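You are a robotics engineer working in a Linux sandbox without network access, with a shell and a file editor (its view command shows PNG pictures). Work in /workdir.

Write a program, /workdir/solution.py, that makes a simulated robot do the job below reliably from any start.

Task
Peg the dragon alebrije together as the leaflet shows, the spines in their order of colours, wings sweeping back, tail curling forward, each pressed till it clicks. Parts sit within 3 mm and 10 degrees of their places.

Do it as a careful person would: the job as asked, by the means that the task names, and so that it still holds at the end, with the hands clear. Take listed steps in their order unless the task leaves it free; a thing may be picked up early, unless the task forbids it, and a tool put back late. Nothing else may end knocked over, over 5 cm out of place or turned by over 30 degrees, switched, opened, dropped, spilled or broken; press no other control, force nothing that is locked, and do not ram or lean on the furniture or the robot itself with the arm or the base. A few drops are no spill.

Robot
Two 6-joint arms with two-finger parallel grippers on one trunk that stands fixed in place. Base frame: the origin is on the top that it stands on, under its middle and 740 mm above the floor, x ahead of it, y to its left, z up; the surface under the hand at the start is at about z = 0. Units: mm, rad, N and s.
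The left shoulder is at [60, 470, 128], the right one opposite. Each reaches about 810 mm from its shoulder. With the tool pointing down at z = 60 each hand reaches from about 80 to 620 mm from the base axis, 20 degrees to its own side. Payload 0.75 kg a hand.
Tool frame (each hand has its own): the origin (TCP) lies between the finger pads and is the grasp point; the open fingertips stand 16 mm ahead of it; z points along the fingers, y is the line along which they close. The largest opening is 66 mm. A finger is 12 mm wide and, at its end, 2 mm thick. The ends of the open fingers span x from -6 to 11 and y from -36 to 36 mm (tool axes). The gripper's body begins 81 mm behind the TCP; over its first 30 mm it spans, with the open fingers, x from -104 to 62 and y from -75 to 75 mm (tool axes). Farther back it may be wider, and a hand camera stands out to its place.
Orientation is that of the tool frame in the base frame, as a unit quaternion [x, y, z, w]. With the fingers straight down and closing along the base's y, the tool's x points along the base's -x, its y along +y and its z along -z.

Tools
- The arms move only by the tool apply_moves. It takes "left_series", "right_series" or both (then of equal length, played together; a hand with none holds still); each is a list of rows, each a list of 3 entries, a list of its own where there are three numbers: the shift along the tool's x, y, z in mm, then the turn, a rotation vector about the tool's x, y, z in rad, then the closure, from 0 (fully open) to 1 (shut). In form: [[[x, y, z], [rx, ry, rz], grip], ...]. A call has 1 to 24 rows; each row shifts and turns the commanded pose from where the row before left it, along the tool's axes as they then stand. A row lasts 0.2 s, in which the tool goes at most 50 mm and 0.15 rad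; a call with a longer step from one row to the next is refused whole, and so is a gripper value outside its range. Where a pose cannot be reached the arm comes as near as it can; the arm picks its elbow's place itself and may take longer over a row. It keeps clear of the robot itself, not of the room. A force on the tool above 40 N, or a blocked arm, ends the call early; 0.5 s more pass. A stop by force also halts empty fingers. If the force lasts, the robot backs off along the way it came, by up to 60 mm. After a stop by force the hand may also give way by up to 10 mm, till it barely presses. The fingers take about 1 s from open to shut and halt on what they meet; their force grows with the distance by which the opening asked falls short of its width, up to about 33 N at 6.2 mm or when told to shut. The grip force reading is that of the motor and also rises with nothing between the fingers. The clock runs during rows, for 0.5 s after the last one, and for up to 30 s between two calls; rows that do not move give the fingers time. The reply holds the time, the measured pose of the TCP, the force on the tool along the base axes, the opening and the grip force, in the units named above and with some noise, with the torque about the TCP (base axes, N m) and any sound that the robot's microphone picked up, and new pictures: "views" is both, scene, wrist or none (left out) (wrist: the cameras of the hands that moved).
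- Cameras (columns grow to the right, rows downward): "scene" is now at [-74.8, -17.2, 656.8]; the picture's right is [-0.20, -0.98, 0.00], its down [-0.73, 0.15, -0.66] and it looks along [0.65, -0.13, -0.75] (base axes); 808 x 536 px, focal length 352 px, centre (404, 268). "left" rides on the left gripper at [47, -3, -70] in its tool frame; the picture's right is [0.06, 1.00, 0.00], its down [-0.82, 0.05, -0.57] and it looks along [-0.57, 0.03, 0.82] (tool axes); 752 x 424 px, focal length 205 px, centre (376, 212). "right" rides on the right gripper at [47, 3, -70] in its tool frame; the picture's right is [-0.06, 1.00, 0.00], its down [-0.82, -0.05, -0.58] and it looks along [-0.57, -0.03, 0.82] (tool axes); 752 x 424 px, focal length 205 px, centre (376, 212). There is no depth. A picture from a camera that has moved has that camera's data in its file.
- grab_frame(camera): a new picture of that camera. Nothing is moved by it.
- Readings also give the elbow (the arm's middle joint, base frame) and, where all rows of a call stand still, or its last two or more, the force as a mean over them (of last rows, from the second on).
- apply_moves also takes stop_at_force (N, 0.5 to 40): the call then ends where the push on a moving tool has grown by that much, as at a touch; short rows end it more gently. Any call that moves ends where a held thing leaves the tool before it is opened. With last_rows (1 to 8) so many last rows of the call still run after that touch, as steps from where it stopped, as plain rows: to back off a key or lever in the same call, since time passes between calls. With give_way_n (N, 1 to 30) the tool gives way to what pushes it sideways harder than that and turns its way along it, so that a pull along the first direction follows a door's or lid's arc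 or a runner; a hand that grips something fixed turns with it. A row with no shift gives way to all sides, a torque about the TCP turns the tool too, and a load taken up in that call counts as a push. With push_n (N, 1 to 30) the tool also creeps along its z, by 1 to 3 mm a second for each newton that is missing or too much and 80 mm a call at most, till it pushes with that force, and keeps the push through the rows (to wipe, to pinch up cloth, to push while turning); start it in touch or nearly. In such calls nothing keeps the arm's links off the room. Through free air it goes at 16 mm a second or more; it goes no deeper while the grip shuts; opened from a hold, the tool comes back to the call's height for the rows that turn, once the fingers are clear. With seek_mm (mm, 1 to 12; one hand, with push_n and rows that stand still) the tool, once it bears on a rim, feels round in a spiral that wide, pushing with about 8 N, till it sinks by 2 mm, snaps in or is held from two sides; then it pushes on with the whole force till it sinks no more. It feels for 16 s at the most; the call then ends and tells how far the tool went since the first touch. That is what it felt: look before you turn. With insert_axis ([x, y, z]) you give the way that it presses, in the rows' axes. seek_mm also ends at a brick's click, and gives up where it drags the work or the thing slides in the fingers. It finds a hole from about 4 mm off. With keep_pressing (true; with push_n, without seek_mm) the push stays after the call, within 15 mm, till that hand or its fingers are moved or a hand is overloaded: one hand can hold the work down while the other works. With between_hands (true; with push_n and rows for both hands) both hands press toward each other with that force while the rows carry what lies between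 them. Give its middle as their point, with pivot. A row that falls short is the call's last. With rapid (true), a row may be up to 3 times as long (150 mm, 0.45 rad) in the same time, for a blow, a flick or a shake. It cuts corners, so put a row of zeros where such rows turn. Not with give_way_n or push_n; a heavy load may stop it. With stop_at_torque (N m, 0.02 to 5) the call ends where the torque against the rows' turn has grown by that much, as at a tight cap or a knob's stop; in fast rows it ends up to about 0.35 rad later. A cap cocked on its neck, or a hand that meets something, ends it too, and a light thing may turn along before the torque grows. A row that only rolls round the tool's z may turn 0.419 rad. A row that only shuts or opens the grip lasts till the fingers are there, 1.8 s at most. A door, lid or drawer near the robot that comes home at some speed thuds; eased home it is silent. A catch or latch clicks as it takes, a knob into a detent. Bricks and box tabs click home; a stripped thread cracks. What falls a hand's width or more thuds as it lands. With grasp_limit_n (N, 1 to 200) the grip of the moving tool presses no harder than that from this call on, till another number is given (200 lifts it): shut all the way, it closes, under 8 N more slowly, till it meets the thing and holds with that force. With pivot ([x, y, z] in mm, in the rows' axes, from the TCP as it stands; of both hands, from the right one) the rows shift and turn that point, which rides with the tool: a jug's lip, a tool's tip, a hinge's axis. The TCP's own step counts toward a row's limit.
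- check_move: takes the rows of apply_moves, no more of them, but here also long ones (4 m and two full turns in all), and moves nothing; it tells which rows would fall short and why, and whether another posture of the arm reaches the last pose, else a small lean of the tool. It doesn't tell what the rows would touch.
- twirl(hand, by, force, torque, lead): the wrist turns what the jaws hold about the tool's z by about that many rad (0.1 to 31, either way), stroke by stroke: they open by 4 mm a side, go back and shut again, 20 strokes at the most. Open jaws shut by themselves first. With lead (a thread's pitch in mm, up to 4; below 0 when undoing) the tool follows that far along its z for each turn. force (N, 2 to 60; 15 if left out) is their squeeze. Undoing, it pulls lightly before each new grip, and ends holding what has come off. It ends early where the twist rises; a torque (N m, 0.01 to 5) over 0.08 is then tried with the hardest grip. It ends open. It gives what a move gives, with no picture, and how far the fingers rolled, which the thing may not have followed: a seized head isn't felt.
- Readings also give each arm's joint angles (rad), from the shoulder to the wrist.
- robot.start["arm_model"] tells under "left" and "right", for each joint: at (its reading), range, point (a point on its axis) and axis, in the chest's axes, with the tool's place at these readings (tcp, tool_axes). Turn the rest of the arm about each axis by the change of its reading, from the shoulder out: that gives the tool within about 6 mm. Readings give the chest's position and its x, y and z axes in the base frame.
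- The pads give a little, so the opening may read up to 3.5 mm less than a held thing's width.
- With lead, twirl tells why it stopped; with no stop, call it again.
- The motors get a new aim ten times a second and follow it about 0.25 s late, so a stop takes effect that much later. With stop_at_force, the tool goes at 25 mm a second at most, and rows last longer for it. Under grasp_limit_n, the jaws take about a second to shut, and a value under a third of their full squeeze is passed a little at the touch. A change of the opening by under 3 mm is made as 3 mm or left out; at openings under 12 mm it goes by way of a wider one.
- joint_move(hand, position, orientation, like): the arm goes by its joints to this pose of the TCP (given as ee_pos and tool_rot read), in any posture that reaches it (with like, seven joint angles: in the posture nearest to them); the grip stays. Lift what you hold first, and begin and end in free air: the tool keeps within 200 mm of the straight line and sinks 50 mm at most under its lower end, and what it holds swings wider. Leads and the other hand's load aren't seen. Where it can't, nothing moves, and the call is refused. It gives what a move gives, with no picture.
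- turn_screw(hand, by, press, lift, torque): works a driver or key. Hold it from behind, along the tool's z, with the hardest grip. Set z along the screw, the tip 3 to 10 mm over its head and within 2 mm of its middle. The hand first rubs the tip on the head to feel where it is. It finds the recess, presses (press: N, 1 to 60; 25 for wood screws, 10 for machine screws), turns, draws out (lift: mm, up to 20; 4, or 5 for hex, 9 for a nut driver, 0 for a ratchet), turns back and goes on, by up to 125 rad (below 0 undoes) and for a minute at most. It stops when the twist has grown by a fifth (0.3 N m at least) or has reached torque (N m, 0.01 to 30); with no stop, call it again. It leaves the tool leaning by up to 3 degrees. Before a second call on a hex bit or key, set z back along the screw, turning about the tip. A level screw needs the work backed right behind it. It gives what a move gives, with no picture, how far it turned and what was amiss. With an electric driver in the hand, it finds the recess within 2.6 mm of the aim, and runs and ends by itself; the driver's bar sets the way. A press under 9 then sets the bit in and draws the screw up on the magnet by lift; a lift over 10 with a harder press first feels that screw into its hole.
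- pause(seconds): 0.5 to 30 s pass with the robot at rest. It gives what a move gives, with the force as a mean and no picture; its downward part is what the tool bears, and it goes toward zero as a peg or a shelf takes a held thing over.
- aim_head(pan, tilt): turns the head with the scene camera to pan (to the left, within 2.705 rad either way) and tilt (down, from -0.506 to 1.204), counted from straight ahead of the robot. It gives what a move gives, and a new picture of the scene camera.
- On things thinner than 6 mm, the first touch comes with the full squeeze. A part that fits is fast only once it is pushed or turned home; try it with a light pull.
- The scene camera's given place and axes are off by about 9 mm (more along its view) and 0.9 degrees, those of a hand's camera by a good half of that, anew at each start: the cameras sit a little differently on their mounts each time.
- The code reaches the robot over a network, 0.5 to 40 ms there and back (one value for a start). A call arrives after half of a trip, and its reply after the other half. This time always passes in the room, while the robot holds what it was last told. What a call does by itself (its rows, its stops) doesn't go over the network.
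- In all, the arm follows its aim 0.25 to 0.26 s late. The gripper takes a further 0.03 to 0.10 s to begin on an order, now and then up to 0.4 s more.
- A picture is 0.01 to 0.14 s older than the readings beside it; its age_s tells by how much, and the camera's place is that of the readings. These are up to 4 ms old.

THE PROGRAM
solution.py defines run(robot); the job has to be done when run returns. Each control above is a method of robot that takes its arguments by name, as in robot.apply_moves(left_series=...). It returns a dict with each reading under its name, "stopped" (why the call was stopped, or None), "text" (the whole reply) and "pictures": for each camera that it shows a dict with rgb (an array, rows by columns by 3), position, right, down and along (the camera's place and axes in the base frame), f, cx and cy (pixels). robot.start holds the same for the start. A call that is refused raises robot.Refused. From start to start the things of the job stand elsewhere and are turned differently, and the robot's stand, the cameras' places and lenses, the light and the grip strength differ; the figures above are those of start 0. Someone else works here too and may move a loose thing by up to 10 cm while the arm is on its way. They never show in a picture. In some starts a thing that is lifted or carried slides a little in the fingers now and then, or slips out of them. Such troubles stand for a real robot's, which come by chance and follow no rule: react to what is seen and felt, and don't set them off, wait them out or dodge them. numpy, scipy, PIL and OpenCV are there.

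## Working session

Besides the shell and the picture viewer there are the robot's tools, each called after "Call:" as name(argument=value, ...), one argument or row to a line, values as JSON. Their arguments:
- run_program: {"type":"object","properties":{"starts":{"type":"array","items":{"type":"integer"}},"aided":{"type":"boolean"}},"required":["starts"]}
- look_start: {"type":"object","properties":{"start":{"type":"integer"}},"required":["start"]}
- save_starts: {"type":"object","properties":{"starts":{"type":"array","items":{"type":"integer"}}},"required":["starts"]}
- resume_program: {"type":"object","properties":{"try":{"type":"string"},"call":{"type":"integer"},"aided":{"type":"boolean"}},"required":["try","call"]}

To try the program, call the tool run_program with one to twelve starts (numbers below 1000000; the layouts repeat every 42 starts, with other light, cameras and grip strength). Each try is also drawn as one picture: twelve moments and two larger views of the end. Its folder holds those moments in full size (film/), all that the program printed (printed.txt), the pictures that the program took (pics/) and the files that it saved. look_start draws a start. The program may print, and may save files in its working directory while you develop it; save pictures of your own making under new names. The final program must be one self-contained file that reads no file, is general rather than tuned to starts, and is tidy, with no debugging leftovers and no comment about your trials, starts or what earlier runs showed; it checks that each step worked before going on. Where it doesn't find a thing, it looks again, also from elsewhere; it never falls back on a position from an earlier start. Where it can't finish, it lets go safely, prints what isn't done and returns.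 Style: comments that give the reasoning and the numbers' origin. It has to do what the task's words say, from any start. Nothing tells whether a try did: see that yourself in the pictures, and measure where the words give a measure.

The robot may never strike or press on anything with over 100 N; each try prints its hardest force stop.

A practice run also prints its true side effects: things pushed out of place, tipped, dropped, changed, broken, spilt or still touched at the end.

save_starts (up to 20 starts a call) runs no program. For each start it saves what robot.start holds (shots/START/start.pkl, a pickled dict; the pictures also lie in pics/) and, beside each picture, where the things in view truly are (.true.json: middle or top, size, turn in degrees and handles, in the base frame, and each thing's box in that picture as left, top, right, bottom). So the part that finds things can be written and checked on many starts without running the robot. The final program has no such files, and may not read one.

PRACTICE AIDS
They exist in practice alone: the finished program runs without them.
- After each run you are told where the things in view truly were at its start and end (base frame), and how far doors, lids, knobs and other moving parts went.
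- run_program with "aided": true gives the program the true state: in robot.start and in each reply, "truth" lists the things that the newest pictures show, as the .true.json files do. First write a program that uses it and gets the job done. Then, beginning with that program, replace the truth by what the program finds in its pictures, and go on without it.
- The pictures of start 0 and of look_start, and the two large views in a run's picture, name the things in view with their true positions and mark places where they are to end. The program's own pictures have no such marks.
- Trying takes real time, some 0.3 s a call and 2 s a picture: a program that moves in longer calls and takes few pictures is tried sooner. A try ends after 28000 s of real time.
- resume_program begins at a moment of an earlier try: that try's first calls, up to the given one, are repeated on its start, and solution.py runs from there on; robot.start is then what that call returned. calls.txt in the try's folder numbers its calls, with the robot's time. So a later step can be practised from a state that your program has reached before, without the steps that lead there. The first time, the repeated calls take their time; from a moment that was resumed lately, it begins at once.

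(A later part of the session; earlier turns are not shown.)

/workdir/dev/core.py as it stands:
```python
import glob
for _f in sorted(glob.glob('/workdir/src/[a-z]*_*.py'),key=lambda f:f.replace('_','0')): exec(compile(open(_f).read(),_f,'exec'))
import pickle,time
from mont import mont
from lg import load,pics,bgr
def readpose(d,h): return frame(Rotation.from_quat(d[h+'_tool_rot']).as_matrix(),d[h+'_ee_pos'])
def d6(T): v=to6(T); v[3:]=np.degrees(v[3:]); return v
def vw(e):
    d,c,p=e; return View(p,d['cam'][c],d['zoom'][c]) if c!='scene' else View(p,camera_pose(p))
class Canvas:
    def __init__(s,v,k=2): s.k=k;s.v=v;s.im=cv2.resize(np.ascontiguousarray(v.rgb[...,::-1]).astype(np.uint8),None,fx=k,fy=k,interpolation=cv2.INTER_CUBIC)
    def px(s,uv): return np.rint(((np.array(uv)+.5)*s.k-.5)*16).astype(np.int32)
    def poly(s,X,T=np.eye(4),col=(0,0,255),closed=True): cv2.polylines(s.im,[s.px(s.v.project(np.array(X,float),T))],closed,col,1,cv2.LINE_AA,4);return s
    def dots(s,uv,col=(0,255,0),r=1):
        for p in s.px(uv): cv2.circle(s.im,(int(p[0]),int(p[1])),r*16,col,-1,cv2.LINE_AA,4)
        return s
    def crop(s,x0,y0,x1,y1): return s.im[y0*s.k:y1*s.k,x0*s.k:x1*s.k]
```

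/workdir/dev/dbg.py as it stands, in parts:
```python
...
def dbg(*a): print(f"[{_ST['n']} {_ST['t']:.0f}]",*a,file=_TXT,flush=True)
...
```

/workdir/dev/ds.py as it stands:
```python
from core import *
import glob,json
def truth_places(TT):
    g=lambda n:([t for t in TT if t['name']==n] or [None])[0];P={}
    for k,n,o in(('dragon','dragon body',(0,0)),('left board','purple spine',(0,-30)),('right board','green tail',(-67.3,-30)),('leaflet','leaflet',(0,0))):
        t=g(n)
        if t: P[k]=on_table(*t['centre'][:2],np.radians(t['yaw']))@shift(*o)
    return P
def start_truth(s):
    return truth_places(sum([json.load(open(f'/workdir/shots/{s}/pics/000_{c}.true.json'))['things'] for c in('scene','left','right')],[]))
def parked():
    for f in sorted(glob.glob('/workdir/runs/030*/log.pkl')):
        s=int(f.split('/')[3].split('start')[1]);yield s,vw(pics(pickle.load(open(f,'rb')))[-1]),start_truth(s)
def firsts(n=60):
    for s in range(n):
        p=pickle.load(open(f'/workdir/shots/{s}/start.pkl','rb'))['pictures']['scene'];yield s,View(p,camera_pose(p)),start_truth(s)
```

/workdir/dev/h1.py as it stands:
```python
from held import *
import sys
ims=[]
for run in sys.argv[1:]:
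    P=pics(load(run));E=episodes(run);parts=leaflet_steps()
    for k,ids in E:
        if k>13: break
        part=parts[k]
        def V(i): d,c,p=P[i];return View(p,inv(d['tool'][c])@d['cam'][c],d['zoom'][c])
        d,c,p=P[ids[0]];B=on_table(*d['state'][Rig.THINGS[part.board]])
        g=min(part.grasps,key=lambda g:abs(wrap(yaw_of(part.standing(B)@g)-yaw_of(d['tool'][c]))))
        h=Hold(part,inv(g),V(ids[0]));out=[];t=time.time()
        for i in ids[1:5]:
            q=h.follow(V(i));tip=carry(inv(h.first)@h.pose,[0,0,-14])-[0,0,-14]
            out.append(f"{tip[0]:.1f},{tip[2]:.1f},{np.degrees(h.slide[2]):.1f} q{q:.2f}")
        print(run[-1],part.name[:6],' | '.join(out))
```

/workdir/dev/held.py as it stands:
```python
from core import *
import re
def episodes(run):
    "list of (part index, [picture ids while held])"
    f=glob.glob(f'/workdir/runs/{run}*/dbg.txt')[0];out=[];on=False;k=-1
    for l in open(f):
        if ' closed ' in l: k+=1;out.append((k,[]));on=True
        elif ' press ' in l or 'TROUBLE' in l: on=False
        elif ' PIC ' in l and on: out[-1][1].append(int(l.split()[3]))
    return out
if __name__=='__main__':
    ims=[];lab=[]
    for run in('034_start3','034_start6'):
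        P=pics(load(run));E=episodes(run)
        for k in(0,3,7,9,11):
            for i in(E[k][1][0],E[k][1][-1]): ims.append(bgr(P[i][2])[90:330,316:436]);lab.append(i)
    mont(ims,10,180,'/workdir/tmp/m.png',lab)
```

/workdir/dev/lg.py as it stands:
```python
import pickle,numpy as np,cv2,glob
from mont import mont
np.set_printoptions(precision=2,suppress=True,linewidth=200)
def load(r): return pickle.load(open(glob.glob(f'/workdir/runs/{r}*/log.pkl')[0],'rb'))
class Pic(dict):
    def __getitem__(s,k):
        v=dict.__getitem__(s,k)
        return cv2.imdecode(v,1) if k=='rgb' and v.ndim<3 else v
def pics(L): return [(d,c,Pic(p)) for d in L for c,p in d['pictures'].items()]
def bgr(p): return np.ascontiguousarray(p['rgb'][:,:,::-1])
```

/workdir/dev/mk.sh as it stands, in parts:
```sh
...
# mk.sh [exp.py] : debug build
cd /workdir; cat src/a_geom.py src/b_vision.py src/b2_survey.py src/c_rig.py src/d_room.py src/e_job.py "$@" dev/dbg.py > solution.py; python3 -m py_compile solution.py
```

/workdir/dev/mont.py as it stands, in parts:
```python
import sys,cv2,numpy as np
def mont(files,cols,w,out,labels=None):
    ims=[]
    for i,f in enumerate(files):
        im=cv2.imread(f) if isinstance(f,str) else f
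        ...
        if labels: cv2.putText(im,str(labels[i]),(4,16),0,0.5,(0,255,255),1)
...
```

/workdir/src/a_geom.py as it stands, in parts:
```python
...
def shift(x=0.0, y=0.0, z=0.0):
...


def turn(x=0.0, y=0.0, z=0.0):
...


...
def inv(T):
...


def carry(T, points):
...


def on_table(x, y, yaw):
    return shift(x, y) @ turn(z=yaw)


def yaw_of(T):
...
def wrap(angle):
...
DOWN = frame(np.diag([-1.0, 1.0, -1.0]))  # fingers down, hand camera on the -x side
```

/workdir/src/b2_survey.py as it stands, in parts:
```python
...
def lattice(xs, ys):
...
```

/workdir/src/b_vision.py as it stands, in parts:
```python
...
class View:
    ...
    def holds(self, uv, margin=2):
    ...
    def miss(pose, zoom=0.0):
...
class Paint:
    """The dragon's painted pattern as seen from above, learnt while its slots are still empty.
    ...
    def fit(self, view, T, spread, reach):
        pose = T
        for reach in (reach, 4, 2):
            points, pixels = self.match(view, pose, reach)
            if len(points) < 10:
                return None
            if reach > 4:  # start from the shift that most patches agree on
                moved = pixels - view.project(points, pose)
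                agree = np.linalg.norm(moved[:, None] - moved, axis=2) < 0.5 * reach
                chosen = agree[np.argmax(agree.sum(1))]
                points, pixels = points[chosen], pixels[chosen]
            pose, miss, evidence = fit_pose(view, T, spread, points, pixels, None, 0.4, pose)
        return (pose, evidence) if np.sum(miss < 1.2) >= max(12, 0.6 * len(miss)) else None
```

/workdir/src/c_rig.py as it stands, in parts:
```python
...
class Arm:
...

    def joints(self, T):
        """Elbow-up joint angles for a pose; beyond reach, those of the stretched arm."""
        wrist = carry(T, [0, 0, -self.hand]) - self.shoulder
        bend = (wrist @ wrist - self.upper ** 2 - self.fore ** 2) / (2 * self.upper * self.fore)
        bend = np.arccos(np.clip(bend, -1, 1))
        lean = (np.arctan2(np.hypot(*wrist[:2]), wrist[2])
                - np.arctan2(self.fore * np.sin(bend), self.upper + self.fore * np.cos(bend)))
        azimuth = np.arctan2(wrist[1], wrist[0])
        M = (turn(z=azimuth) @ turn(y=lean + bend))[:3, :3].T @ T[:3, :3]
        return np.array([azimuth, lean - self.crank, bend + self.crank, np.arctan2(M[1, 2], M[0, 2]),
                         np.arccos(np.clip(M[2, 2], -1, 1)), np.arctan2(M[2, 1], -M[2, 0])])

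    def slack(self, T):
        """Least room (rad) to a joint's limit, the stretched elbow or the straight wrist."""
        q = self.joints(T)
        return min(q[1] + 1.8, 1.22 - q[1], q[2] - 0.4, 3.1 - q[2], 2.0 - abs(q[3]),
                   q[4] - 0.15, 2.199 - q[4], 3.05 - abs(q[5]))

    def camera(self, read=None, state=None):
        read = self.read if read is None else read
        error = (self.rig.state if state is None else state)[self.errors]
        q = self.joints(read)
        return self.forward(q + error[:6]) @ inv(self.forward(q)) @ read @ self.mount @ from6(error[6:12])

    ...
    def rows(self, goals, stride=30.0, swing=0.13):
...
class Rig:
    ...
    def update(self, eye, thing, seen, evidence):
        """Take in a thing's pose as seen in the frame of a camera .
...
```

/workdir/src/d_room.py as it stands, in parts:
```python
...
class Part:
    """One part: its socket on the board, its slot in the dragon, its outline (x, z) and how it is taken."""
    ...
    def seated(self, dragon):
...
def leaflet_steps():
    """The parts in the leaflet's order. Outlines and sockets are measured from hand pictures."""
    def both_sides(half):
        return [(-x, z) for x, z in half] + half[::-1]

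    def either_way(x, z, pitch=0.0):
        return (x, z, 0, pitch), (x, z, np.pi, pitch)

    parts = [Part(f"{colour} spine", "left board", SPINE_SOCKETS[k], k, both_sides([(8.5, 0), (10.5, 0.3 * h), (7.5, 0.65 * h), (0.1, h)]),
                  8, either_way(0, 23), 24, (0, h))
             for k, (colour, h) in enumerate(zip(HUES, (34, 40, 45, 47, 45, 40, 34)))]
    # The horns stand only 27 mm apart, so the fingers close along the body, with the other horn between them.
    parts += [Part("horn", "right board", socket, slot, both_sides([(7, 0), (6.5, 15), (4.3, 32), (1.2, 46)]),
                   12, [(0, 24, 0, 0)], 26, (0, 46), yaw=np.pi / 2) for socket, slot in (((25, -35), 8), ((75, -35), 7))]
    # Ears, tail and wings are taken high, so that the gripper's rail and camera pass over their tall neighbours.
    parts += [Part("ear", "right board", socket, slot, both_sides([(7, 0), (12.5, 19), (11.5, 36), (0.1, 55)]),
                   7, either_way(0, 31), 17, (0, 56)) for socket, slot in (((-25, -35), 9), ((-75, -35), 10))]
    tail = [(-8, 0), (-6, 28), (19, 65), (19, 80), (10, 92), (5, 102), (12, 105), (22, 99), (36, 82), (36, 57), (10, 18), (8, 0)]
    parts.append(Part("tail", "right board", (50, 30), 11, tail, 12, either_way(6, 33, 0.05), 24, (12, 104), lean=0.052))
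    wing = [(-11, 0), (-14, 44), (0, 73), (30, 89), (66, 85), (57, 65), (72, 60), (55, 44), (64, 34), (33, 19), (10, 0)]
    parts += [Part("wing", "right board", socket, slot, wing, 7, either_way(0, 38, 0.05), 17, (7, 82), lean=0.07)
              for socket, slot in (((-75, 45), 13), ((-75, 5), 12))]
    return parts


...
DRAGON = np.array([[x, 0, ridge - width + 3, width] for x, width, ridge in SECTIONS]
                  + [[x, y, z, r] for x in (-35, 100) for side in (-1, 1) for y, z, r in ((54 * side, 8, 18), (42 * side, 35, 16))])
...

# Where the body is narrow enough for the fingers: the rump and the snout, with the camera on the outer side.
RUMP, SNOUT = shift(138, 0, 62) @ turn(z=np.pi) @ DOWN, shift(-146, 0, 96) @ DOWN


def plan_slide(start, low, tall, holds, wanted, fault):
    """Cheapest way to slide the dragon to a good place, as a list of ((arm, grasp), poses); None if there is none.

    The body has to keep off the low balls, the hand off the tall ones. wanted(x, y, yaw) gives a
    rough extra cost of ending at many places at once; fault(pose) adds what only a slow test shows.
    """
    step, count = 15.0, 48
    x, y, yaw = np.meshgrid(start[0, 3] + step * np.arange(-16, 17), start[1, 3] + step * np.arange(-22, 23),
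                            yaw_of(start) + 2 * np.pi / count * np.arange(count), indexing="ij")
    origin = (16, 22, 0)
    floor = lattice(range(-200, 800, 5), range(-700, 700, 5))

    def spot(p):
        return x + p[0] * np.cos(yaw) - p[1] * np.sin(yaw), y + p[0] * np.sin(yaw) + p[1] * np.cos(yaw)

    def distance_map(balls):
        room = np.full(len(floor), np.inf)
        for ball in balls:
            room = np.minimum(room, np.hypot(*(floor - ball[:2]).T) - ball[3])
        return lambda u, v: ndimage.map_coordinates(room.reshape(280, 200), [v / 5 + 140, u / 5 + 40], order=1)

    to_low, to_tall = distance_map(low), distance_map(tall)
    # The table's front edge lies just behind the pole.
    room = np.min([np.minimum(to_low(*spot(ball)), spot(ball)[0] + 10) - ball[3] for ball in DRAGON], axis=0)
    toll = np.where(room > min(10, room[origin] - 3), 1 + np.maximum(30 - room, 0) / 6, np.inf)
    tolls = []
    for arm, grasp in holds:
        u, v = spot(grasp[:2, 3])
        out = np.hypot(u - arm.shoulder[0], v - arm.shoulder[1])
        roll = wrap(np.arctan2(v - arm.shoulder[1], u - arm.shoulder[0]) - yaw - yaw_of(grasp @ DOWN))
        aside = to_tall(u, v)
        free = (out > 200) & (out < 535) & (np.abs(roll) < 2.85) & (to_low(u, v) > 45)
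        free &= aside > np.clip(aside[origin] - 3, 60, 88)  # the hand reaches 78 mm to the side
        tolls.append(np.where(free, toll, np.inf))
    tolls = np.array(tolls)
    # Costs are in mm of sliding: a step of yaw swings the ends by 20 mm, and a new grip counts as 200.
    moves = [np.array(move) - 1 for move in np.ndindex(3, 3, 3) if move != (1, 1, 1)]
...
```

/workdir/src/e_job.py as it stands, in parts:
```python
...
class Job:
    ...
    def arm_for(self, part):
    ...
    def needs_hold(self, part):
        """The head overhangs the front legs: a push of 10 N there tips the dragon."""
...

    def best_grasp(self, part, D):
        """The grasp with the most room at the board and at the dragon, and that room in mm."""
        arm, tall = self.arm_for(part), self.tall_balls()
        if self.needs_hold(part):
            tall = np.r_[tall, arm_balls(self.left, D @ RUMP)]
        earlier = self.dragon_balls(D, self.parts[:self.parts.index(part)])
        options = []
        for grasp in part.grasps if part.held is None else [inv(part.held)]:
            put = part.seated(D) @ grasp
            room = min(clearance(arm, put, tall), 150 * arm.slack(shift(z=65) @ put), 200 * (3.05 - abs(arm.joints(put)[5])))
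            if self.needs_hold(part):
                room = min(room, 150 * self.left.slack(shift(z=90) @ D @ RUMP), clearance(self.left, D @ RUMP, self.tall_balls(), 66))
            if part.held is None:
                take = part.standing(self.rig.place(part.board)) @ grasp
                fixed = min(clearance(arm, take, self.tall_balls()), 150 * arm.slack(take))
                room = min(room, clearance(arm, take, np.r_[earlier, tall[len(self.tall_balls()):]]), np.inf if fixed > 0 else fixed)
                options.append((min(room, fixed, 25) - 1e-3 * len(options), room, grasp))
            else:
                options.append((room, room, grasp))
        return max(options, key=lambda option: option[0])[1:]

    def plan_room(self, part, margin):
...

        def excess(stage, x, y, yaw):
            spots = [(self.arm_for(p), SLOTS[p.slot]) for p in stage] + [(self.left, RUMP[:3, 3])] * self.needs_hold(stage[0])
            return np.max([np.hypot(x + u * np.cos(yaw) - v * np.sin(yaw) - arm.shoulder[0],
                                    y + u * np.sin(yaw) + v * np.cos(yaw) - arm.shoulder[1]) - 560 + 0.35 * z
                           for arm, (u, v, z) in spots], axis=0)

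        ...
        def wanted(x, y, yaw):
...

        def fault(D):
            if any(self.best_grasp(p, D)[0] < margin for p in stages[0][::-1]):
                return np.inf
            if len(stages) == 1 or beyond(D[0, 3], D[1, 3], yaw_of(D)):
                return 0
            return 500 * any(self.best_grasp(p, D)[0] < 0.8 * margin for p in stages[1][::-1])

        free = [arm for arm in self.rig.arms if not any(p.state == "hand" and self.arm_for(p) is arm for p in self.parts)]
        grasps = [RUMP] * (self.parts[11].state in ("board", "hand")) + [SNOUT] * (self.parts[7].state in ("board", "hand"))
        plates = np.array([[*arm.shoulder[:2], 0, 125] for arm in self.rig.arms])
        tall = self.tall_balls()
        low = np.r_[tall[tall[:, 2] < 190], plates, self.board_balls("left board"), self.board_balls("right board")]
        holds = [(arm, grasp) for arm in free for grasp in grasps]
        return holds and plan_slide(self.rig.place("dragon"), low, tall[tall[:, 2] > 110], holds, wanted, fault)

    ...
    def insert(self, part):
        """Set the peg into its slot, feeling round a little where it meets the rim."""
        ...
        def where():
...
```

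View /workdir/tmp/m.png

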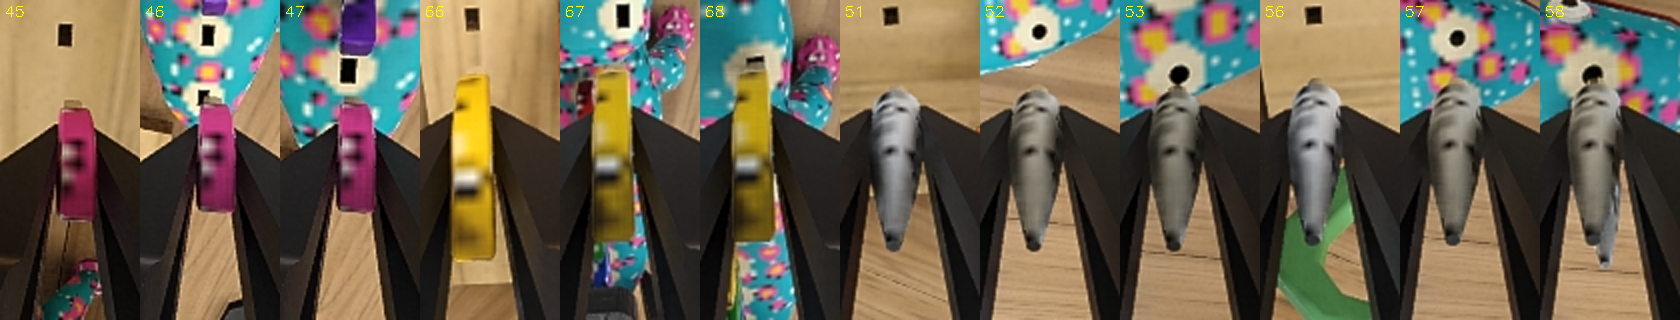

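```bash
cd /workdir
python3 - <<'E'
s=open('src/d_room.py').read()
a=s.index('# Where the body is narrow enough')
new='''# Where the body is narrow enough for the fingers: the rump and the snout, with the camera on the outer side.
RUMP, SNOUT = shift(138, 0, 62) @ turn(z=np.pi) @ DOWN, shift(-146, 0, 96) @ DOWN


def axle(grasp):
    """The x about which the dragon turns when an end is moved sideways.

    Its feet rub round x = 25, some 85 mm from there on average; that puts the pivot beyond this middle.
    """
    return 25 - 85 ** 2 / (grasp[0, 3] - 25)


def plan_slide(start, low, tall, holds, wanted, fault):
    """Cheapest way to slide the dragon to a good place, as a list of ((arm, grasp), poses); None if there is none.

    Both ends taper, so a pinch there neither pulls nor twists: the dragon is steered like a wheelbarrow.
    The body has to keep off the low balls, the hand off the tall ones. wanted(x, y, yaw) gives a
    rough extra cost of ending at many places at once; fault(pose) adds what only a slow test shows.
    """
    cell, swing, origin = 12.0, 2 * np.pi / 48, (24, 30, 0)
    x, y, yaw = np.meshgrid(start[0, 3] + cell * np.arange(-24, 25), start[1, 3] + cell * np.arange(-30, 31),
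                            yaw_of(start) + swing * np.arange(48), indexing="ij")
    floor = lattice(range(-200, 800, 5), range(-700, 700, 5))

    def spot(p):
        return x + p[0] * np.cos(yaw) - p[1] * np.sin(yaw), y + p[0] * np.sin(yaw) + p[1] * np.cos(yaw)

    def distance_map(balls):
        room = np.full(len(floor), np.inf)
        for ball in balls:
            room = np.minimum(room, np.hypot(*(floor - ball[:2]).T) - ball[3])
        return lambda u, v: ndimage.map_coordinates(room.reshape(280, 200), [v / 5 + 140, u / 5 + 40], order=1)

    to_low, to_tall = distance_map(low), distance_map(tall)
    # The table's front edge lies just behind the pole.
    room = np.min([np.minimum(to_low(*spot(ball)), spot(ball)[0] + 10) - ball[3] for ball in DRAGON], axis=0)
    toll = np.where(room > min(8, room[origin] - 5), 1 + np.maximum(35 - room, 0) / 6, np.inf)
    toll[[0, -1]] = toll[:, [0, -1]] = np.inf
    tolls = []
    for arm, grasp in holds:
        u, v = spot(grasp[:2, 3])
        out = np.hypot(u - arm.shoulder[0], v - arm.shoulder[1])
        roll = wrap(np.arctan2(v - arm.shoulder[1], u - arm.shoulder[0]) - yaw - yaw_of(grasp @ DOWN))
        aside = to_tall(u, v)
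        free = (out > 200) & (out < 535) & (np.abs(roll) < 2.85) & (to_low(u, v) > min(45, to_low(u, v)[origin] - 5))
        free &= aside > np.clip(aside[origin] - 5, 60, 88)  # the hand reaches 78 mm to the side
        tolls.append(np.where(free, toll, np.inf))
    tolls, pivots = np.array(tolls), np.array([axle(grasp) for _, grasp in holds])

    # A search in waves that keeps the cheapest arrival in each cell. Rows are x, y, yaw, hold, cost, parent.
    # Costs are in mm of sliding: a step of yaw swings the hand by 25 mm, and a new grip counts as 200.
    nodes, best = np.zeros((0, 6)), np.full(tolls.size, np.inf)
    wave = np.array([[start[0, 3], start[1, 3], yaw_of(start), k, 0, -1, 1e-9] for k in range(len(holds))])
    while len(wave):
        index = (wave[:, :3] - [start[0, 3], start[1, 3], yaw_of(start)]) / [cell, cell, swing] + origin
        key = np.ravel_multi_index(np.rint([wave[:, 3], *index.T]).astype(int), tolls.shape, ("clip",) * 3 + ("wrap",))
        wave[:, 4] += wave[:, 6] * tolls.ravel()[key]
        order = np.argsort(wave[:, 4])
        order = order[np.unique(key[order], return_index=True)[1]]
        order = order[wave[order, 4] < best[key[order]] - 5]
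        best[key[order]] = wave[order, 4]
        u, v, a, hold, cost = wave[order, :5].T
        parent, pivot = len(nodes) + np.arange(len(order)), pivots[hold.astype(int)]
        nodes, one = np.r_[nodes, wave[order, :6]], np.ones(len(order))
        wave = [np.c_[u, v, a, k * one, cost + 200, parent, 1e-9 * one] for k in range(len(holds))]
        for push, turned in ((0, swing), (0, -swing), (20, 0), (20, swing), (20, -swing)):
            way = pivot * (np.exp(1j * a) - np.exp(1j * (a + turned))) + np.sign(pivot) * push * np.exp(1j * (a + turned / 2))
            wave.append(np.c_[u + way.real, v + way.imag, a + turned, hold, cost, parent, np.hypot(push, 25 * turned / swing) * one])
        wave = np.concatenate(wave)
        wave = wave[wave[:, 4] < 2500]
    cramped = ndimage.map_coordinates(room, ((nodes[:, :3] - [start[0, 3], start[1, 3], yaw_of(start)]) / [cell, cell, swing] + origin).T,
                                      order=0, mode="grid-wrap")
    total = nodes[:, 4] + wanted(*nodes[:, :3].T) + 2 * np.maximum(35 - cramped, 0)
    least, last, tried = np.inf, None, set()
    for candidate in np.argsort(total):
        if total[candidate] >= least or len(tried) > 1500:
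            break
        place = tuple(np.rint(nodes[candidate, :3] / [cell, cell, swing]))
        if place not in tried:
            tried.add(place)
            exact = total[candidate] + fault(on_table(*nodes[candidate, :3]))
            if exact < least:
                least, last = exact, candidate
    if last is None:
        return None
    legs = []
    while nodes[last, 5] >= 0:
        node, last = nodes[last], int(nodes[last, 5])
        if node[3] == nodes[last, 3]:
            if not legs or legs[0][0] is not holds[int(node[3])]:
                legs.insert(0, (holds[int(node[3])], []))
            legs[0][1].insert(0, on_table(*node[:3]))
    return legs
'''
s=s[:a]+new
s=s.replace('''12, either_way(6, 33, 0.05), 24, (12, 104), lean=0.052))''','''12, tail_grips, 24, (12, 104), lean=0.052))''')
s=s.replace('''    parts.append(Part("tail"''','''    tail_grips = (6, 33, 0, 0.05), (7, 38, np.pi, -0.15)  # from behind, the camera has to lean away from the curl
    parts.append(Part("tail"''')
open('src/d_room.py','w').write(s)
E
cat dev/pl1.py dev/pl.sh
```

```text
from ds import *
import ds,core,sys
core.dbg=lambda *a:None
class Fake:
    Refused=KeyError
    def __init__(s,k): s.start=pickle.load(open(f'/workdir/shots/{k}/start.pkl','rb'))
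def setup(s):
    r=Fake(s);j=Job(r);P=start_truth(s)
    for k in Rig.THINGS: j.rig.forget(k,P[k])
    p=r.start['pictures']['scene'];v=View(p,camera_pose(p))
    j.leaflet=P['leaflet']@shift(0,-97) if 'leaflet' in P else search(v,leaflet_template(Cues(v)),on_table(450,0,-np.pi/2),280,1.0)[1]
    return j
def dry(j):
    fm=lambda D:f'({D[0,3]:.0f},{D[1,3]:.0f},{np.degrees(yaw_of(D)):.0f})'
    o=[fm(j.rig.place('dragon'))]
    def slide(arm,grasp,poses): j.rig.forget('dragon',poses[-1]);o.append(f"{arm.name[0]}{'R' if grasp is RUMP else 'S'}{len(poses)}{fm(poses[-1])}")
    j.slide=slide
    for i,p in enumerate(j.parts):
        if i in(0,7,11): o.append('|');rooms=[]
        try: j.make_room(p)
        except Trouble as t: o.append(f'FAIL{i}')
        g=j.best_grasp(p,j.rig.place('dragon'))
        fixed=clearance(j.arm_for(p),p.standing(j.rig.place(p.board))@g[1],j.tall_balls())
        if fixed<15: o.append(f'tight{i}:{fixed:.0f}')
        rooms.append(g[0]);p.state='home'
        if i in(6,10,13): o.append(f'r{min(rooms):.0f}')
    return ' '.join(o)
if __name__=='__main__':
  for s in eval(sys.argv[1]):
    t0=time.time();print(s,dry(setup(s)),f'{time.time()-t0:.0f}s',flush=True)
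cd /workdir/dev;(OMP_NUM_THREADS=1 timeout 560 python3 pl1.py 'range(0,42,2)' > ../tmp/a.txt 2>&1 &  OMP_NUM_THREADS=1 timeout 560 python3 pl1.py 'range(1,42,2)' > ../tmp/b.txt 2>&1; wait); cat ../tmp/a.txt ../tmp/b.txt | head -c 5500
```

```bash
cd /workdir && bash dev/pl.sh
```

```text
0 (364,-81,84) | rS8(337,21,39) r33 | r21 | lR11(174,-126,46) r74 2s
2 (203,-167,176) | rR8(312,-156,139) rS12(160,24,109) r55 | r34 | lR8(181,-132,86) r48 2s
4 (240,33,144) | r63 | rS3(221,15,122) lR6(272,-73,152) r24 | r40 2s
6 (296,48,103) | r22 | r25 | lR10(313,-115,133) r65 1s
8 (276,-155,-14) | rR9(190,-107,38) rS7(292,-10,31) r37 | r34 | FAIL11 r-31 3s
10 (292,-106,74) | rS11(298,75,66) r35 | r34 | lR12(190,-138,59) r72 2s
12 (299,32,95) | r40 | r23 | lR7(310,-52,147) r28 1s
14 (305,-84,157) | rS7(185,-15,127) r23 | r34 | lR4(230,-81,135) r38 3s
16 (251,11,-160) | r41 | lR22(302,-84,148) r24 | r50 1s
18 (259,49,155) | r78 | lR14(316,-75,148) r25 | r52 2s
20 (252,-147,-18) | rR7(228,-108,34) rS10(343,45,57) r29 | r34 | lR12(208,-154,72) r76 3s
22 (238,2,-116) | rR4(245,49,-146) r27 | lS14(171,-110,-138) rR5(236,-61,-176) r31 | r27 3s
24 (220,-120,123) | rS7(166,-14,101) r22 | r34 | lR6(188,-132,101) r70 2s
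26 (273,-23,-109) | rR5(313,70,-146) r55 | lS11(183,-101,-139) rR5(232,-63,-176) r29 | r26 3s
28 (280,-55,136) | rS6(203,37,136) r54 | r26 | lR7(292,-72,144) r64 3s
30 (252,-58,-87) | rR6(251,47,-132) r29 | lS4(184,-8,-102) rR8(196,79,-42) lR6(189,117,3) lS5(244,85,41) lR2(214,59,41) r32 | lR10(124,-113,56) r45 3s
32 (324,-4,-117) | rR7(341,80,-139) r32 | lS13(199,-133,-124) rR11(265,-81,153) r28 | r36 3s
34 (249,49,-129) | r49 | lS10(200,-86,-144) rR4(230,-56,-174) r26 | r28 1s
36 (239,-75,-4) | rS22(264,64,101) r26 | r34 | lR9(312,-111,131) r82 3s
38 (314,95,-161) | r41 | lS4(239,57,177) lR19(305,-89,147) r23 | r36 2s
40 (232,41,147) | r72 | rS6(164,65,102) lR9(136,-86,57) r25 | r25 2s
1 (179,27,-81) | rR4(165,108,-51) r28 | lS13(258,-86,-14) rR8(157,-84,46) r30 | r26 3s
3 (241,-11,-166) | r29 | rR4(251,-29,-136) lS3(212,-76,-144) rR4(225,-54,-174) r25 | r23 1s
5 (291,-23,79) | rS5(303,77,72) r43 | r29 | lR9(292,-84,139) r59 3s
7 (298,-7,69) | rS4(289,49,39) r26 | r25 | lR11(144,-116,54) r63 3s
9 (219,-46,51) | rS5(260,29,29) r41 | r34 | lR10(124,-111,58) r44 2s
11 (252,61,158) | r84 | lR22(194,-110,60) r34 | r27 2s
13 (276,20,-145) | r39 | lS7(177,-78,-145) rS3(187,-102,-168) rR6(249,-75,155) r26 | r18 1s
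15 (174,-52,106) | rS3(164,8,113) r27 | r34 | lR6(202,-106,121) r31 2s
17 (304,37,-134) | r35 | lS9(195,-106,-134) rR6(239,-61,-179) r24 | r18 1s
19 (272,45,23) | r36 | lR10(136,-91,68) r34 | r20 1s
21 (228,88,-131) | r34 | lR32(220,-116,79) r25 | r21 2s
23 (261,-41,36) | rS5(335,26,36) r41 | r34 | lR11(184,-132,51) r73 3s
25 (282,15,154) | r43 | lR1(285,19,147) rS3(266,1,124) lR4(279,-44,154) r26 | r28 2s
27 (280,-50,-102) | rR8(295,76,-139) r44 | lS12(175,-125,-132) rR9(257,-52,161) r28 | r19 3s
29 (223,-2,128) | r33 | r34 | lR3(258,-52,150) r25 1s
31 (236,-104,50) | rS8(264,-17,28) r48 | r34 | lR8(143,-119,50) r64 3s
33 (203,-15,66) | r46 | r23 | lR6(140,-117,51) r37 1s
35 (251,52,-47) | rR4(196,111,-47) r93 | lS1(190,104,-39) lR3(198,117,-17) lS7(267,61,35) lR10(139,-90,58) r34 | r30 3s
37 (276,-98,-127) | rR12(268,-43,143) rS6(178,35,128) r42 | r34 | lR5(238,-47,151) r33 2s
39 (241,-72,-158) | rR7(282,-28,150) rS6(184,40,127) r37 | r34 | lR6(260,-53,150) r31 2s
41 (221,-112,-69) | rR11(142,93,-69) r75 | lS12(220,-139,-39) rR12(159,-97,51) r34 | r41 3s
```

```bash
cd /workdir && python3 - <<'E'
import re
s=open('src/a_geom.py').read()
s=s.replace('''    return shift(x, y) @ turn(z=yaw)
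''','''    """Pose of a thing that stands on the table; for arrays, a stack of poses."""
    T = np.tile(np.eye(4), np.shape(yaw) + (1, 1))
    T[..., 0, 0] = T[..., 1, 1] = np.cos(yaw)
    T[..., 1, 0], T[..., 0, 1], T[..., 0, 3], T[..., 1, 3] = np.sin(yaw), -np.sin(yaw), x, y
    return T
''')
open('src/a_geom.py','w').write(s)
s=open('src/c_rig.py').read()
a=s.index('    def joints(self, T):');b=s.index('    def camera(self')
s=s[:a]+'''    def joints(self, T):
        """Elbow-up joint angles for a pose or a stack of them; beyond reach, those of the stretched arm."""
        x, y, z = np.moveaxis(T[..., :3, 3] - self.hand * T[..., :3, 2] - self.shoulder, -1, 0)
        bend = (x * x + y * y + z * z - self.upper ** 2 - self.fore ** 2) / (2 * self.upper * self.fore)
        azimuth, bend = np.arctan2(y, x), np.arccos(np.clip(bend, -1, 1))
        lean = np.arctan2(np.hypot(x, y), z) - np.arctan2(self.fore * np.sin(bend), self.upper + self.fore * np.cos(bend))
        # The rows of the tool's axes, turned back through the waist and then through the forearm's slope.
        u, v, w = np.moveaxis(T[..., :3, :3], (-2, -1), (0, 1))
        u, v = np.cos(azimuth) * u + np.sin(azimuth) * v, np.cos(azimuth) * v - np.sin(azimuth) * u
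        u, w = np.cos(lean + bend) * u - np.sin(lean + bend) * w, np.cos(lean + bend) * w + np.sin(lean + bend) * u
        return np.array([azimuth, lean - self.crank, bend + self.crank, np.arctan2(v[2], u[2]),
                         np.arccos(np.clip(w[2], -1, 1)), np.arctan2(w[1], -w[0])])

    def slack(self, T):
        """Least room (rad) to a joint's limit, the stretched elbow or the straight wrist."""
        q = self.joints(T)
        return np.min([q[1] + 1.8, 1.22 - q[1], q[2] - 0.4, 3.1 - q[2], 2.0 - abs(q[3]),
                       q[4] - 0.15, 2.199 - q[4], 3.05 - abs(q[5])], axis=0)

'''+s[b:]
open('src/c_rig.py','w').write(s)
s=open('src/d_room.py').read()
s=s.replace('''RUMP, SNOUT = shift(138, 0, 62) @ turn(z=np.pi) @ DOWN, shift(-146, 0, 96) @ DOWN''','''# At the snout the hand leans away from the horns.
RUMP, SNOUT = shift(138, 0, 62) @ turn(z=np.pi) @ DOWN, shift(-146, 0, 96) @ turn(y=-0.3) @ DOWN''')
a=s.index('    cell, swing, origin =');b=s.index('    def distance_map')
s=s[:a]+'''    cell, origin = np.array([12, 12, 2 * np.pi / 48]), (24, 30, 0)
    first = np.array([start[0, 3], start[1, 3], yaw_of(start)])
    grid = on_table(*np.moveaxis((np.moveaxis(np.indices((49, 61, 48)), 0, -1) - origin) * cell + first, -1, 0))
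    floor = lattice(range(-200, 800, 5), range(-700, 700, 5))

    def spot(p):
        return np.moveaxis(grid[..., :2, :2] @ p[:2] + grid[..., :2, 3], -1, 0)

'''+s[b:]
a=s.index('        u, v = spot(grasp[:2, 3])');b=s.index('        tolls.append')
s=s[:a]+'''        below, beside = to_low(*spot(grasp[:2, 3])), to_tall(*spot(carry(grasp, [0, 0, -90])))
        free = (arm.slack(grid @ grasp) > 0.1) & (arm.slack(grid @ shift(z=50) @ grasp) > 0)
        free &= np.hypot(*(spot(grasp[:2, 3]).T - arm.shoulder[:2]).T) > 200
        # The fingers stay above the boards, and the hand reaches 78 mm to the side.
        free &= (below > min(45, below[origin] - 5)) & (beside > np.clip(beside[origin] - 5, 60, 88))
'''+s[b:]
a=s.index('    nodes, best = np.zeros');b=s.index('    if last is None')
s=s[:a]+'''    def key_of(rows):
        index = np.rint([rows[:, 3], *((rows[:, :3] - first) / cell + origin).T]).astype(int)
        return np.ravel_multi_index(index, tolls.shape, ("clip", "clip", "clip", "wrap"))

    nodes, best = np.zeros((0, 6)), np.full(tolls.size, np.inf)
    wave, lengths = np.array([[*first, k, 0, -1] for k in range(len(holds))]), 1.0
    while len(wave):
        key = key_of(wave)
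        wave[:, 4] += lengths * tolls.ravel()[key]
        order = np.argsort(wave[:, 4])
        order = order[np.unique(key[order], return_index=True)[1]]
        order = order[wave[order, 4] < np.minimum(best[key[order]] - 5, 2500)]
        best[key[order]] = wave[order, 4]
        x, y, yaw, hold, cost = wave[order, :5].T
        parent, pivot = len(nodes) + np.arange(len(order)), pivots[hold.astype(int)]
        nodes = np.r_[nodes, wave[order]]
        wave, lengths = [np.c_[x, y, yaw, 0 * x + k, cost + 200, parent] for k in range(len(holds))], [1] * len(holds)
        for push, turned in ((0, 1), (0, -1), (20, 0), (20, 1), (20, -1)):
            new = yaw + turned * cell[2]
            way = pivot * (np.exp(1j * yaw) - np.exp(1j * new)) + np.sign(pivot) * push * np.exp(0.5j * (yaw + new))
            wave.append(np.c_[x + way.real, y + way.imag, new, hold, cost, parent])
            lengths.append(np.hypot(push, 25 * turned))
        wave, lengths = np.concatenate(wave), np.repeat(lengths, len(order))
    total = nodes[:, 4] + wanted(on_table(*nodes[:, :3].T)) + 12 * (tolls.ravel()[key_of(nodes)] - 1)
    order = np.argsort(total)
    order = order[np.sort(np.unique(key_of(nodes[order]) % toll.size, return_index=True)[1])]
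    least, last = np.inf, None
    for candidate in order[:1500]:
        if total[candidate] >= least:
            break
        exact = total[candidate] + fault(on_table(*nodes[candidate, :3]))
        if exact < least:
            least, last = exact, candidate
'''+s[b:]
s=s.replace('wanted(x, y, yaw) gives a\n    rough extra cost of ending at many places at once;','wanted(poses) gives a\n    rough extra cost of ending at many places at once;')
open('src/d_room.py','w').write(s)
s=open('src/e_job.py').read()
a=s.index('        def excess(stage');b=s.index('        free = [arm for arm')
s=s[:a]+'''        def reach(stage, D):
            """Least slack of the arms' joints over the ends of a stage."""
            slacks = [np.max([self.arm_for(p).slack(p.seated(D) @ shift(z=65) @ grasp) for grasp in self.grasps(p)], axis=0)
                      for p in (stage[0], stage[-1])]
            return np.min(slacks + [self.left.slack(D @ shift(z=90) @ RUMP)] * self.needs_hold(stage[0]), axis=0)

        def beyond(D):
            return len(stages) > 1 and reach(stages[1], D) < 0.8 * margin / 150

        def wanted(D):
            own = reach(stages[0], D)
            return np.where(own > margin / 150, 600 * np.maximum(0.4 - own, 0), np.inf) + 500 * beyond(D)  # a bent arm is stiffer

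        def fault(D):
            if any(self.best_grasp(p, D)[0] < margin for p in stages[0][::-1]):
                return np.inf
            if len(stages) == 1 or beyond(D):
                return 0
            return 500 * any(self.best_grasp(p, D)[0] < 0.8 * margin for p in stages[1][::-1])

'''+s[b:]
s=s.replace(''' + [SNOUT] * (self.parts[7].state in ("board", "hand"))''',' + [SNOUT]')
s=s.replace('for grasp in part.grasps if part.held is None else [inv(part.held)]:','for grasp in self.grasps(part):')
s=s.replace('''    def best_grasp(self''','''    def grasps(self, part):
        return part.grasps if part.held is None else [inv(part.held)]

    def best_grasp(self''')
open('src/e_job.py','w').write(s)
E
bash dev/pl.sh
```

```text
0 (364,-81,84) | rS9(343,37,39) r26 | r19 | lR10(190,-94,24) r65 4s
2 (203,-167,176) | rR13(274,-124,131) rS8(176,2,109) r47 | r34 | lR7(200,-134,79) r48 3s
4 (240,33,144) | r63 | rS7(187,5,92) lR6(171,-112,69) r32 | r44 2s
6 (296,48,103) | r22 | r25 | lR10(318,-151,103) r26 2s
8 (276,-155,-14) | rR8(206,-120,46) rS8(304,10,31) r25 | r26 | lR7(182,-60,16) r48 3s
10 (292,-106,74) | rS9(304,32,82) r30 | r34 | lR8(292,-127,112) r28 3s
12 (299,32,95) | r40 | r23 | lR7(312,-52,147) r30 2s
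14 (305,-84,157) | rS7(207,-21,135) r23 | r19 | rR2(232,-52,142) r32 4s
16 (251,11,-160) | r41 | lS14(188,-81,-152) rR3(222,-56,-175) r23 | r19 2s
18 (259,49,155) | r78 | lR17(303,-87,162) r23 | r34 2s
20 (252,-147,-18) | rR8(244,-109,42) rS9(336,39,57) r30 | r34 | lR11(205,-137,49) r69 4s
22 (238,2,-116) | rR3(236,29,-138) r32 | lS11(187,-91,-153) rR3(221,-63,-176) r24 | r21 4s
24 (220,-120,123) | rS7(166,-14,101) r22 | r34 | lR5(185,-113,101) r62 3s
26 (273,-23,-109) | rR4(296,55,-132) r33 | lS9(185,-92,-154) rR4(237,-56,-176) r25 | r21 4s
28 (280,-55,136) | rS5(208,14,136) r55 | r21 | lR3(250,-29,151) r39 4s
30 (252,-58,-87) | rR6(253,45,-132) r31 | FAIL7 FAIL8 FAIL9 lS6(200,-42,-139) rR2(211,-22,-154) r-31 | r14 15s
32 (324,-4,-117) | rR5(307,14,-154) r61 | rR2(312,5,-139) lS6(225,-79,-147) rR4(238,-54,-177) r23 | r19 4s
34 (249,49,-129) | r49 | lS9(208,-76,-151) rR3(223,-58,-174) r25 | r23 2s
36 (239,-75,-4) | rR5(213,-53,34) rS3(259,-14,26) r43 | r34 | lR7(170,-92,34) r57 4s
38 (314,95,-161) | r41 | lS17(179,-92,-154) rR3(232,-62,-176) r30 | r27 2s
40 (232,41,147) | r72 | lR22(143,-81,50) r22 | r24 2s
1 (179,27,-81) | rR3(173,88,-58) r23 | lS11(284,-75,2) rR5(183,-85,39) r33 | r22 4s
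3 (241,-11,-166) | r29 | rR4(251,-29,-136) lS2(229,-66,-151) rR3(224,-52,-174) r23 | r22 2s
5 (291,-23,79) | rS3(302,36,79) r55 | r34 | lR7(303,-104,124) r25 4s
7 (298,-7,69) | rS2(308,32,61) r62 | r34 | lR10(212,-143,61) r66 4s
9 (219,-46,51) | rS2(236,-6,36) r47 | r25 | lR7(142,-107,59) r57 4s
11 (252,61,158) | r84 | lR21(208,-120,53) r29 | r40 2s
13 (276,20,-145) | r39 | lS9(175,-105,-152) rR4(246,-65,-175) r26 | r39 2s
15 (174,-52,106) | rS3(164,8,114) r27 | r34 | lR6(203,-105,114) r42 3s
17 (304,37,-134) | r35 | lS8(210,-96,-149) rR4(241,-61,-179) r26 | r19 2s
19 (272,45,23) | r36 | lR10(134,-89,68) r34 | r19 2s
21 (228,88,-131) | r34 | lS14(197,-85,-153) rR3(231,-57,-176) r25 | r22 2s
23 (261,-41,36) | rS5(335,26,36) r41 | r34 | lR9(192,-84,21) r59 4s
25 (282,15,154) | r43 | rR1(285,19,147) rS3(266,1,124) lR5(296,-57,162) r30 | r55 2s
27 (280,-50,-102) | rR6(302,69,-124) r31 | lS10(229,-80,-147) rR4(242,-59,-177) r26 | r25 4s
29 (223,-2,128) | r33 | r34 | lR3(257,-53,143) r56 2s
31 (236,-104,50) | rS8(296,6,28) r36 | r34 | lR8(185,-81,20) r62 4s
33 (203,-15,66) | r46 | r23 | lR5(158,-105,44) r40 2s
35 (251,52,-47) | rR2(224,82,-40) r59 | rR5(203,69,-77) lS10(206,-75,-152) rR3(222,-57,-174) r24 | r21 4s
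37 (276,-98,-127) | rR13(272,-40,136) rS4(215,16,136) r51 | r21 | lR3(255,-30,151) r43 4s
39 (241,-72,-158) | rR8(305,-22,142) rS4(240,25,135) r38 | r18 | lR5(291,-39,150) r57 4s
41 (221,-112,-69) | lS2(238,-108,-84) rR14(220,-27,21) r44 | r31 | lR9(118,-115,58) r41 4s
```

```bash
cd /workdir && python3 - <<'E'
s=open('src/d_room.py').read()
s=s.replace('''# At the snout the hand leans away from the horns.
RUMP, SNOUT = shift(138, 0, 62) @ turn(z=np.pi) @ DOWN, shift(-146, 0, 96) @ turn(y=-0.3) @ DOWN''','''RUMP, SNOUT = shift(138, 0, 62) @ turn(z=np.pi) @ DOWN, shift(-146, 0, 96) @ DOWN
SNOUT_LEANING = shift(-146, 0, 96) @ turn(y=-0.3) @ DOWN  # away from the horns''')
open('src/d_room.py','w').write(s)
s=open('src/e_job.py').read()
s=s.replace('''        grasps = [RUMP] * (self.parts[11].state in ("board", "hand")) + [SNOUT]''','''        taken = {p.name for p in self.parts if p.state in ("slot", "home")}
        grasps = [RUMP] * ("tail" not in taken) + [SNOUT_LEANING if "horn" in taken else SNOUT]''')
open('src/e_job.py','w').write(s)
E
bash dev/pl.sh | awk '{print}' | grep -E 'FAIL|tight|^30|^35|^41|^1 |[RS][12][0-9]\(' | cut -c1-170
```

```text
0 (364,-81,84) | rS8(337,21,39) r33 | r21 | lR10(183,-106,32) r70 4s
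2 (203,-167,176) | rR13(274,-124,131) rS8(176,2,109) r47 | r34 | lR7(200,-134,79) r48 4s
4 (240,33,144) | r63 | lR11(281,-61,152) r22 | r29 2s
6 (296,48,103) | r22 | r25 | lR10(318,-151,103) r26 2s
8 (276,-155,-14) | rR10(187,-103,46) rS6(247,-16,23) r34 | r34 | lR4(174,-51,16) r42 3s
14 (305,-84,157) | rS11(239,-10,157) r28 | r18 | r26 2s
16 (251,11,-160) | r41 | lS14(190,-83,-152) rR3(223,-55,-175) r24 | r20 2s
18 (259,49,155) | r78 | lR16(327,-93,155) r27 | r46 2s
22 (238,2,-116) | rR3(240,25,-138) r33 | lS11(185,-89,-153) rR3(239,-59,-176) r28 | r27 4s
30 (252,-58,-87) | rR6(253,45,-132) r31 | lS4(186,-10,-102) rR9(202,82,-34) lR5(191,116,3) lS5(246,83,41) lR2(216,57,41) r32 | rS1(222,51,48) lR9(136,-104,56) r50 4s
34 (249,49,-129) | r49 | lS10(176,-120,-144) rR5(226,-78,179) r24 | r20 2s
38 (314,95,-161) | r41 | lS5(216,51,162) lR13(300,-59,162) r27 | r60 2s
40 (232,41,147) | r72 | rS3(171,64,125) r28 | lR15(127,-113,57) r28 3s
1 (179,27,-81) | rR9(211,56,-13) lS6(274,4,24) r40 | r34 | lR9(139,-109,54) r55 4s
7 (298,-7,69) | rS2(308,32,61) r62 | r34 | lR10(212,-143,61) r66 3s
11 (252,61,158) | r84 | lR22(207,-115,53) r32 | r32 2s
13 (276,20,-145) | r39 | lS10(209,-83,-152) rR3(223,-60,-175) r26 | r23 2s
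17 (304,37,-134) | r35 | lS10(189,-105,-149) rR5(260,-64,174) r33 | r23 2s
19 (272,45,23) | r36 | lR10(134,-89,68) r34 | r19 2s
21 (228,88,-131) | r34 | lS14(182,-97,-153) rR3(235,-67,-176) r34 | r32 2s
35 (251,52,-47) | rR2(224,82,-40) r59 | lR4(233,100,-10) lS7(270,47,43) lR9(149,-86,50) r34 | r28 4s
37 (276,-98,-127) | rR13(272,-40,136) rS4(215,16,136) r51 | r21 | lR3(255,-30,151) r43 3s
41 (221,-112,-69) | rR14(199,-57,36) rS2(226,-22,21) r44 | r34 | lR8(122,-110,66) r41 4s
```

```bash
cd /workdir && python3 - <<'E'
s=open('src/b_vision.py').read()
s=s.replace('''        return (pose, evidence) if np.sum(miss < 1.2) >= max(12, 0.6 * len(miss)) else None
''','''        # The rings along the back all look alike, so only patches off that row vouch for the place.
        telling = (np.abs(points[:, 1]) > 11) | (np.abs(points[:, 0] - 36) > 88)
        self.debug = np.sum(miss < 1.2), len(miss), np.sum(miss[telling] < 1.2)
        return (pose, evidence) if np.sum(miss < 1.2) >= max(12, 0.6 * len(miss)) else None
''')
open('src/b_vision.py','w').write(s)
E
cd dev; cat > pt1.py <<'E'
from core import *
import sys
for run in sys.argv[1:]:
    P=pics(load(run));p=Paint();p.__dict__.update(pickle.load(open(glob.glob(f'/workdir/runs/{run}*/paint.pkl')[0],'rb')))
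    txt=open(glob.glob(f'/workdir/runs/{run}*/dbg.txt')[0]).read().split('\n')
    ids=[int(txt[i-1].split()[3]) for i,l in enumerate(txt) if ('dragon innov' in l or 'NOT SEEN dragon' in l) and 'PIC' in txt[i-1]]
    ok=[];bad=[]
    for i in [i for i in ids if i>12][:60]:
        d=P[i][0];v=vw(P[i]);t=[t for t in d['truth'] if 'dragon body' in t['name']]
        if not t: continue
        T=on_table(*t[0]['centre'][:2],np.radians(t[0]['yaw']));sp=np.array([8,8,1.5,.006,.006,.05])
        p.debug=None;f=p.fit(v,T,sp,12);ok.append((p.debug[2] if f else -1))
        for k in(-3,-2,-1,1,2,3):
            f=p.fit(v,T@shift(24.5*k),sp,12)
            if f and np.linalg.norm((f[0]-T)[:2,3])>12: bad.append(p.debug)
    print(run,'true',sorted(map(int,ok)),'\nfalse',[tuple(map(int,b)) for b in bad])
E
time python3 pt1.py 034_start3 034_start5 034_start0
```

```text
034_start3 true [14, 16, 22, 34, 38, 46, 48, 50, 55, 55, 55, 58, 61, 62, 63, 65, 68, 68, 73, 80, 81, 85, 90, 90, 91, 113, 130, 151, 152, 155, 155, 158, 161, 164, 166] 
false [(12, 12, 0), (19, 19, 0), (28, 28, 0), (12, 13, 0), (17, 18, 7), (14, 14, 5), (19, 20, 0), (28, 29, 0), (20, 21, 0), (14, 14, 7), (15, 15, 0), (21, 22, 0), (15, 16, 0), (14, 14, 7), (15, 15, 8), (12, 12, 0), (13, 13, 0), (14, 15, 8), (12, 12, 0), (23, 23, 0), (15, 15, 0), (12, 12, 0), (13, 13, 0), (17, 17, 0), (16, 18, 0), (20, 22, 0), (13, 13, 0), (16, 17, 0), (17, 17, 0)]
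034_start5 true [14, 30, 30, 30, 36, 39, 49, 50, 52, 52, 64, 64, 67, 68, 68, 71, 74, 76, 78, 80, 81, 82, 87, 87, 88, 113, 128, 129, 144, 149, 160, 163, 164, 166, 169] 
false [(13, 13, 0), (30, 30, 1), (28, 28, 0), (23, 23, 0), (27, 31, 0), (12, 12, 0), (13, 13, 0), (30, 30, 1), (28, 28, 0), (24, 24, 0), (25, 29, 0), (12, 12, 0), (16, 17, 8), (13, 13, 5), (14, 14, 0), (23, 23, 0), (12, 12, 5), (15, 15, 8), (12, 12, 0), (14, 14, 0), (13, 13, 0), (18, 18, 0), (19, 21, 6), (18, 18, 7), (20, 20, 0), (32, 34, 0), (15, 17, 0), (12, 14, 0), (23, 23, 0), (14, 14, 0)]
034_start0 true [-1, 150, 152, 152, 155] 
false [(13, 13, 0), (27, 30, 1), (25, 27, 0), (21, 23, 0), (22, 25, 0), (15, 16, 0), (30, 31, 1), (25, 26, 0), (22, 22, 0), (23, 24, 0), (12, 12, 0), (15, 16, 0), (31, 31, 1), (29, 29, 0), (22, 22, 0), (22, 23, 0), (15, 16, 0), (31, 31, 1), (23, 23, 0), (22, 22, 0), (23, 27, 0)]
real	2m40.721s
user	2m40.025s
sys	0m0.860s
```

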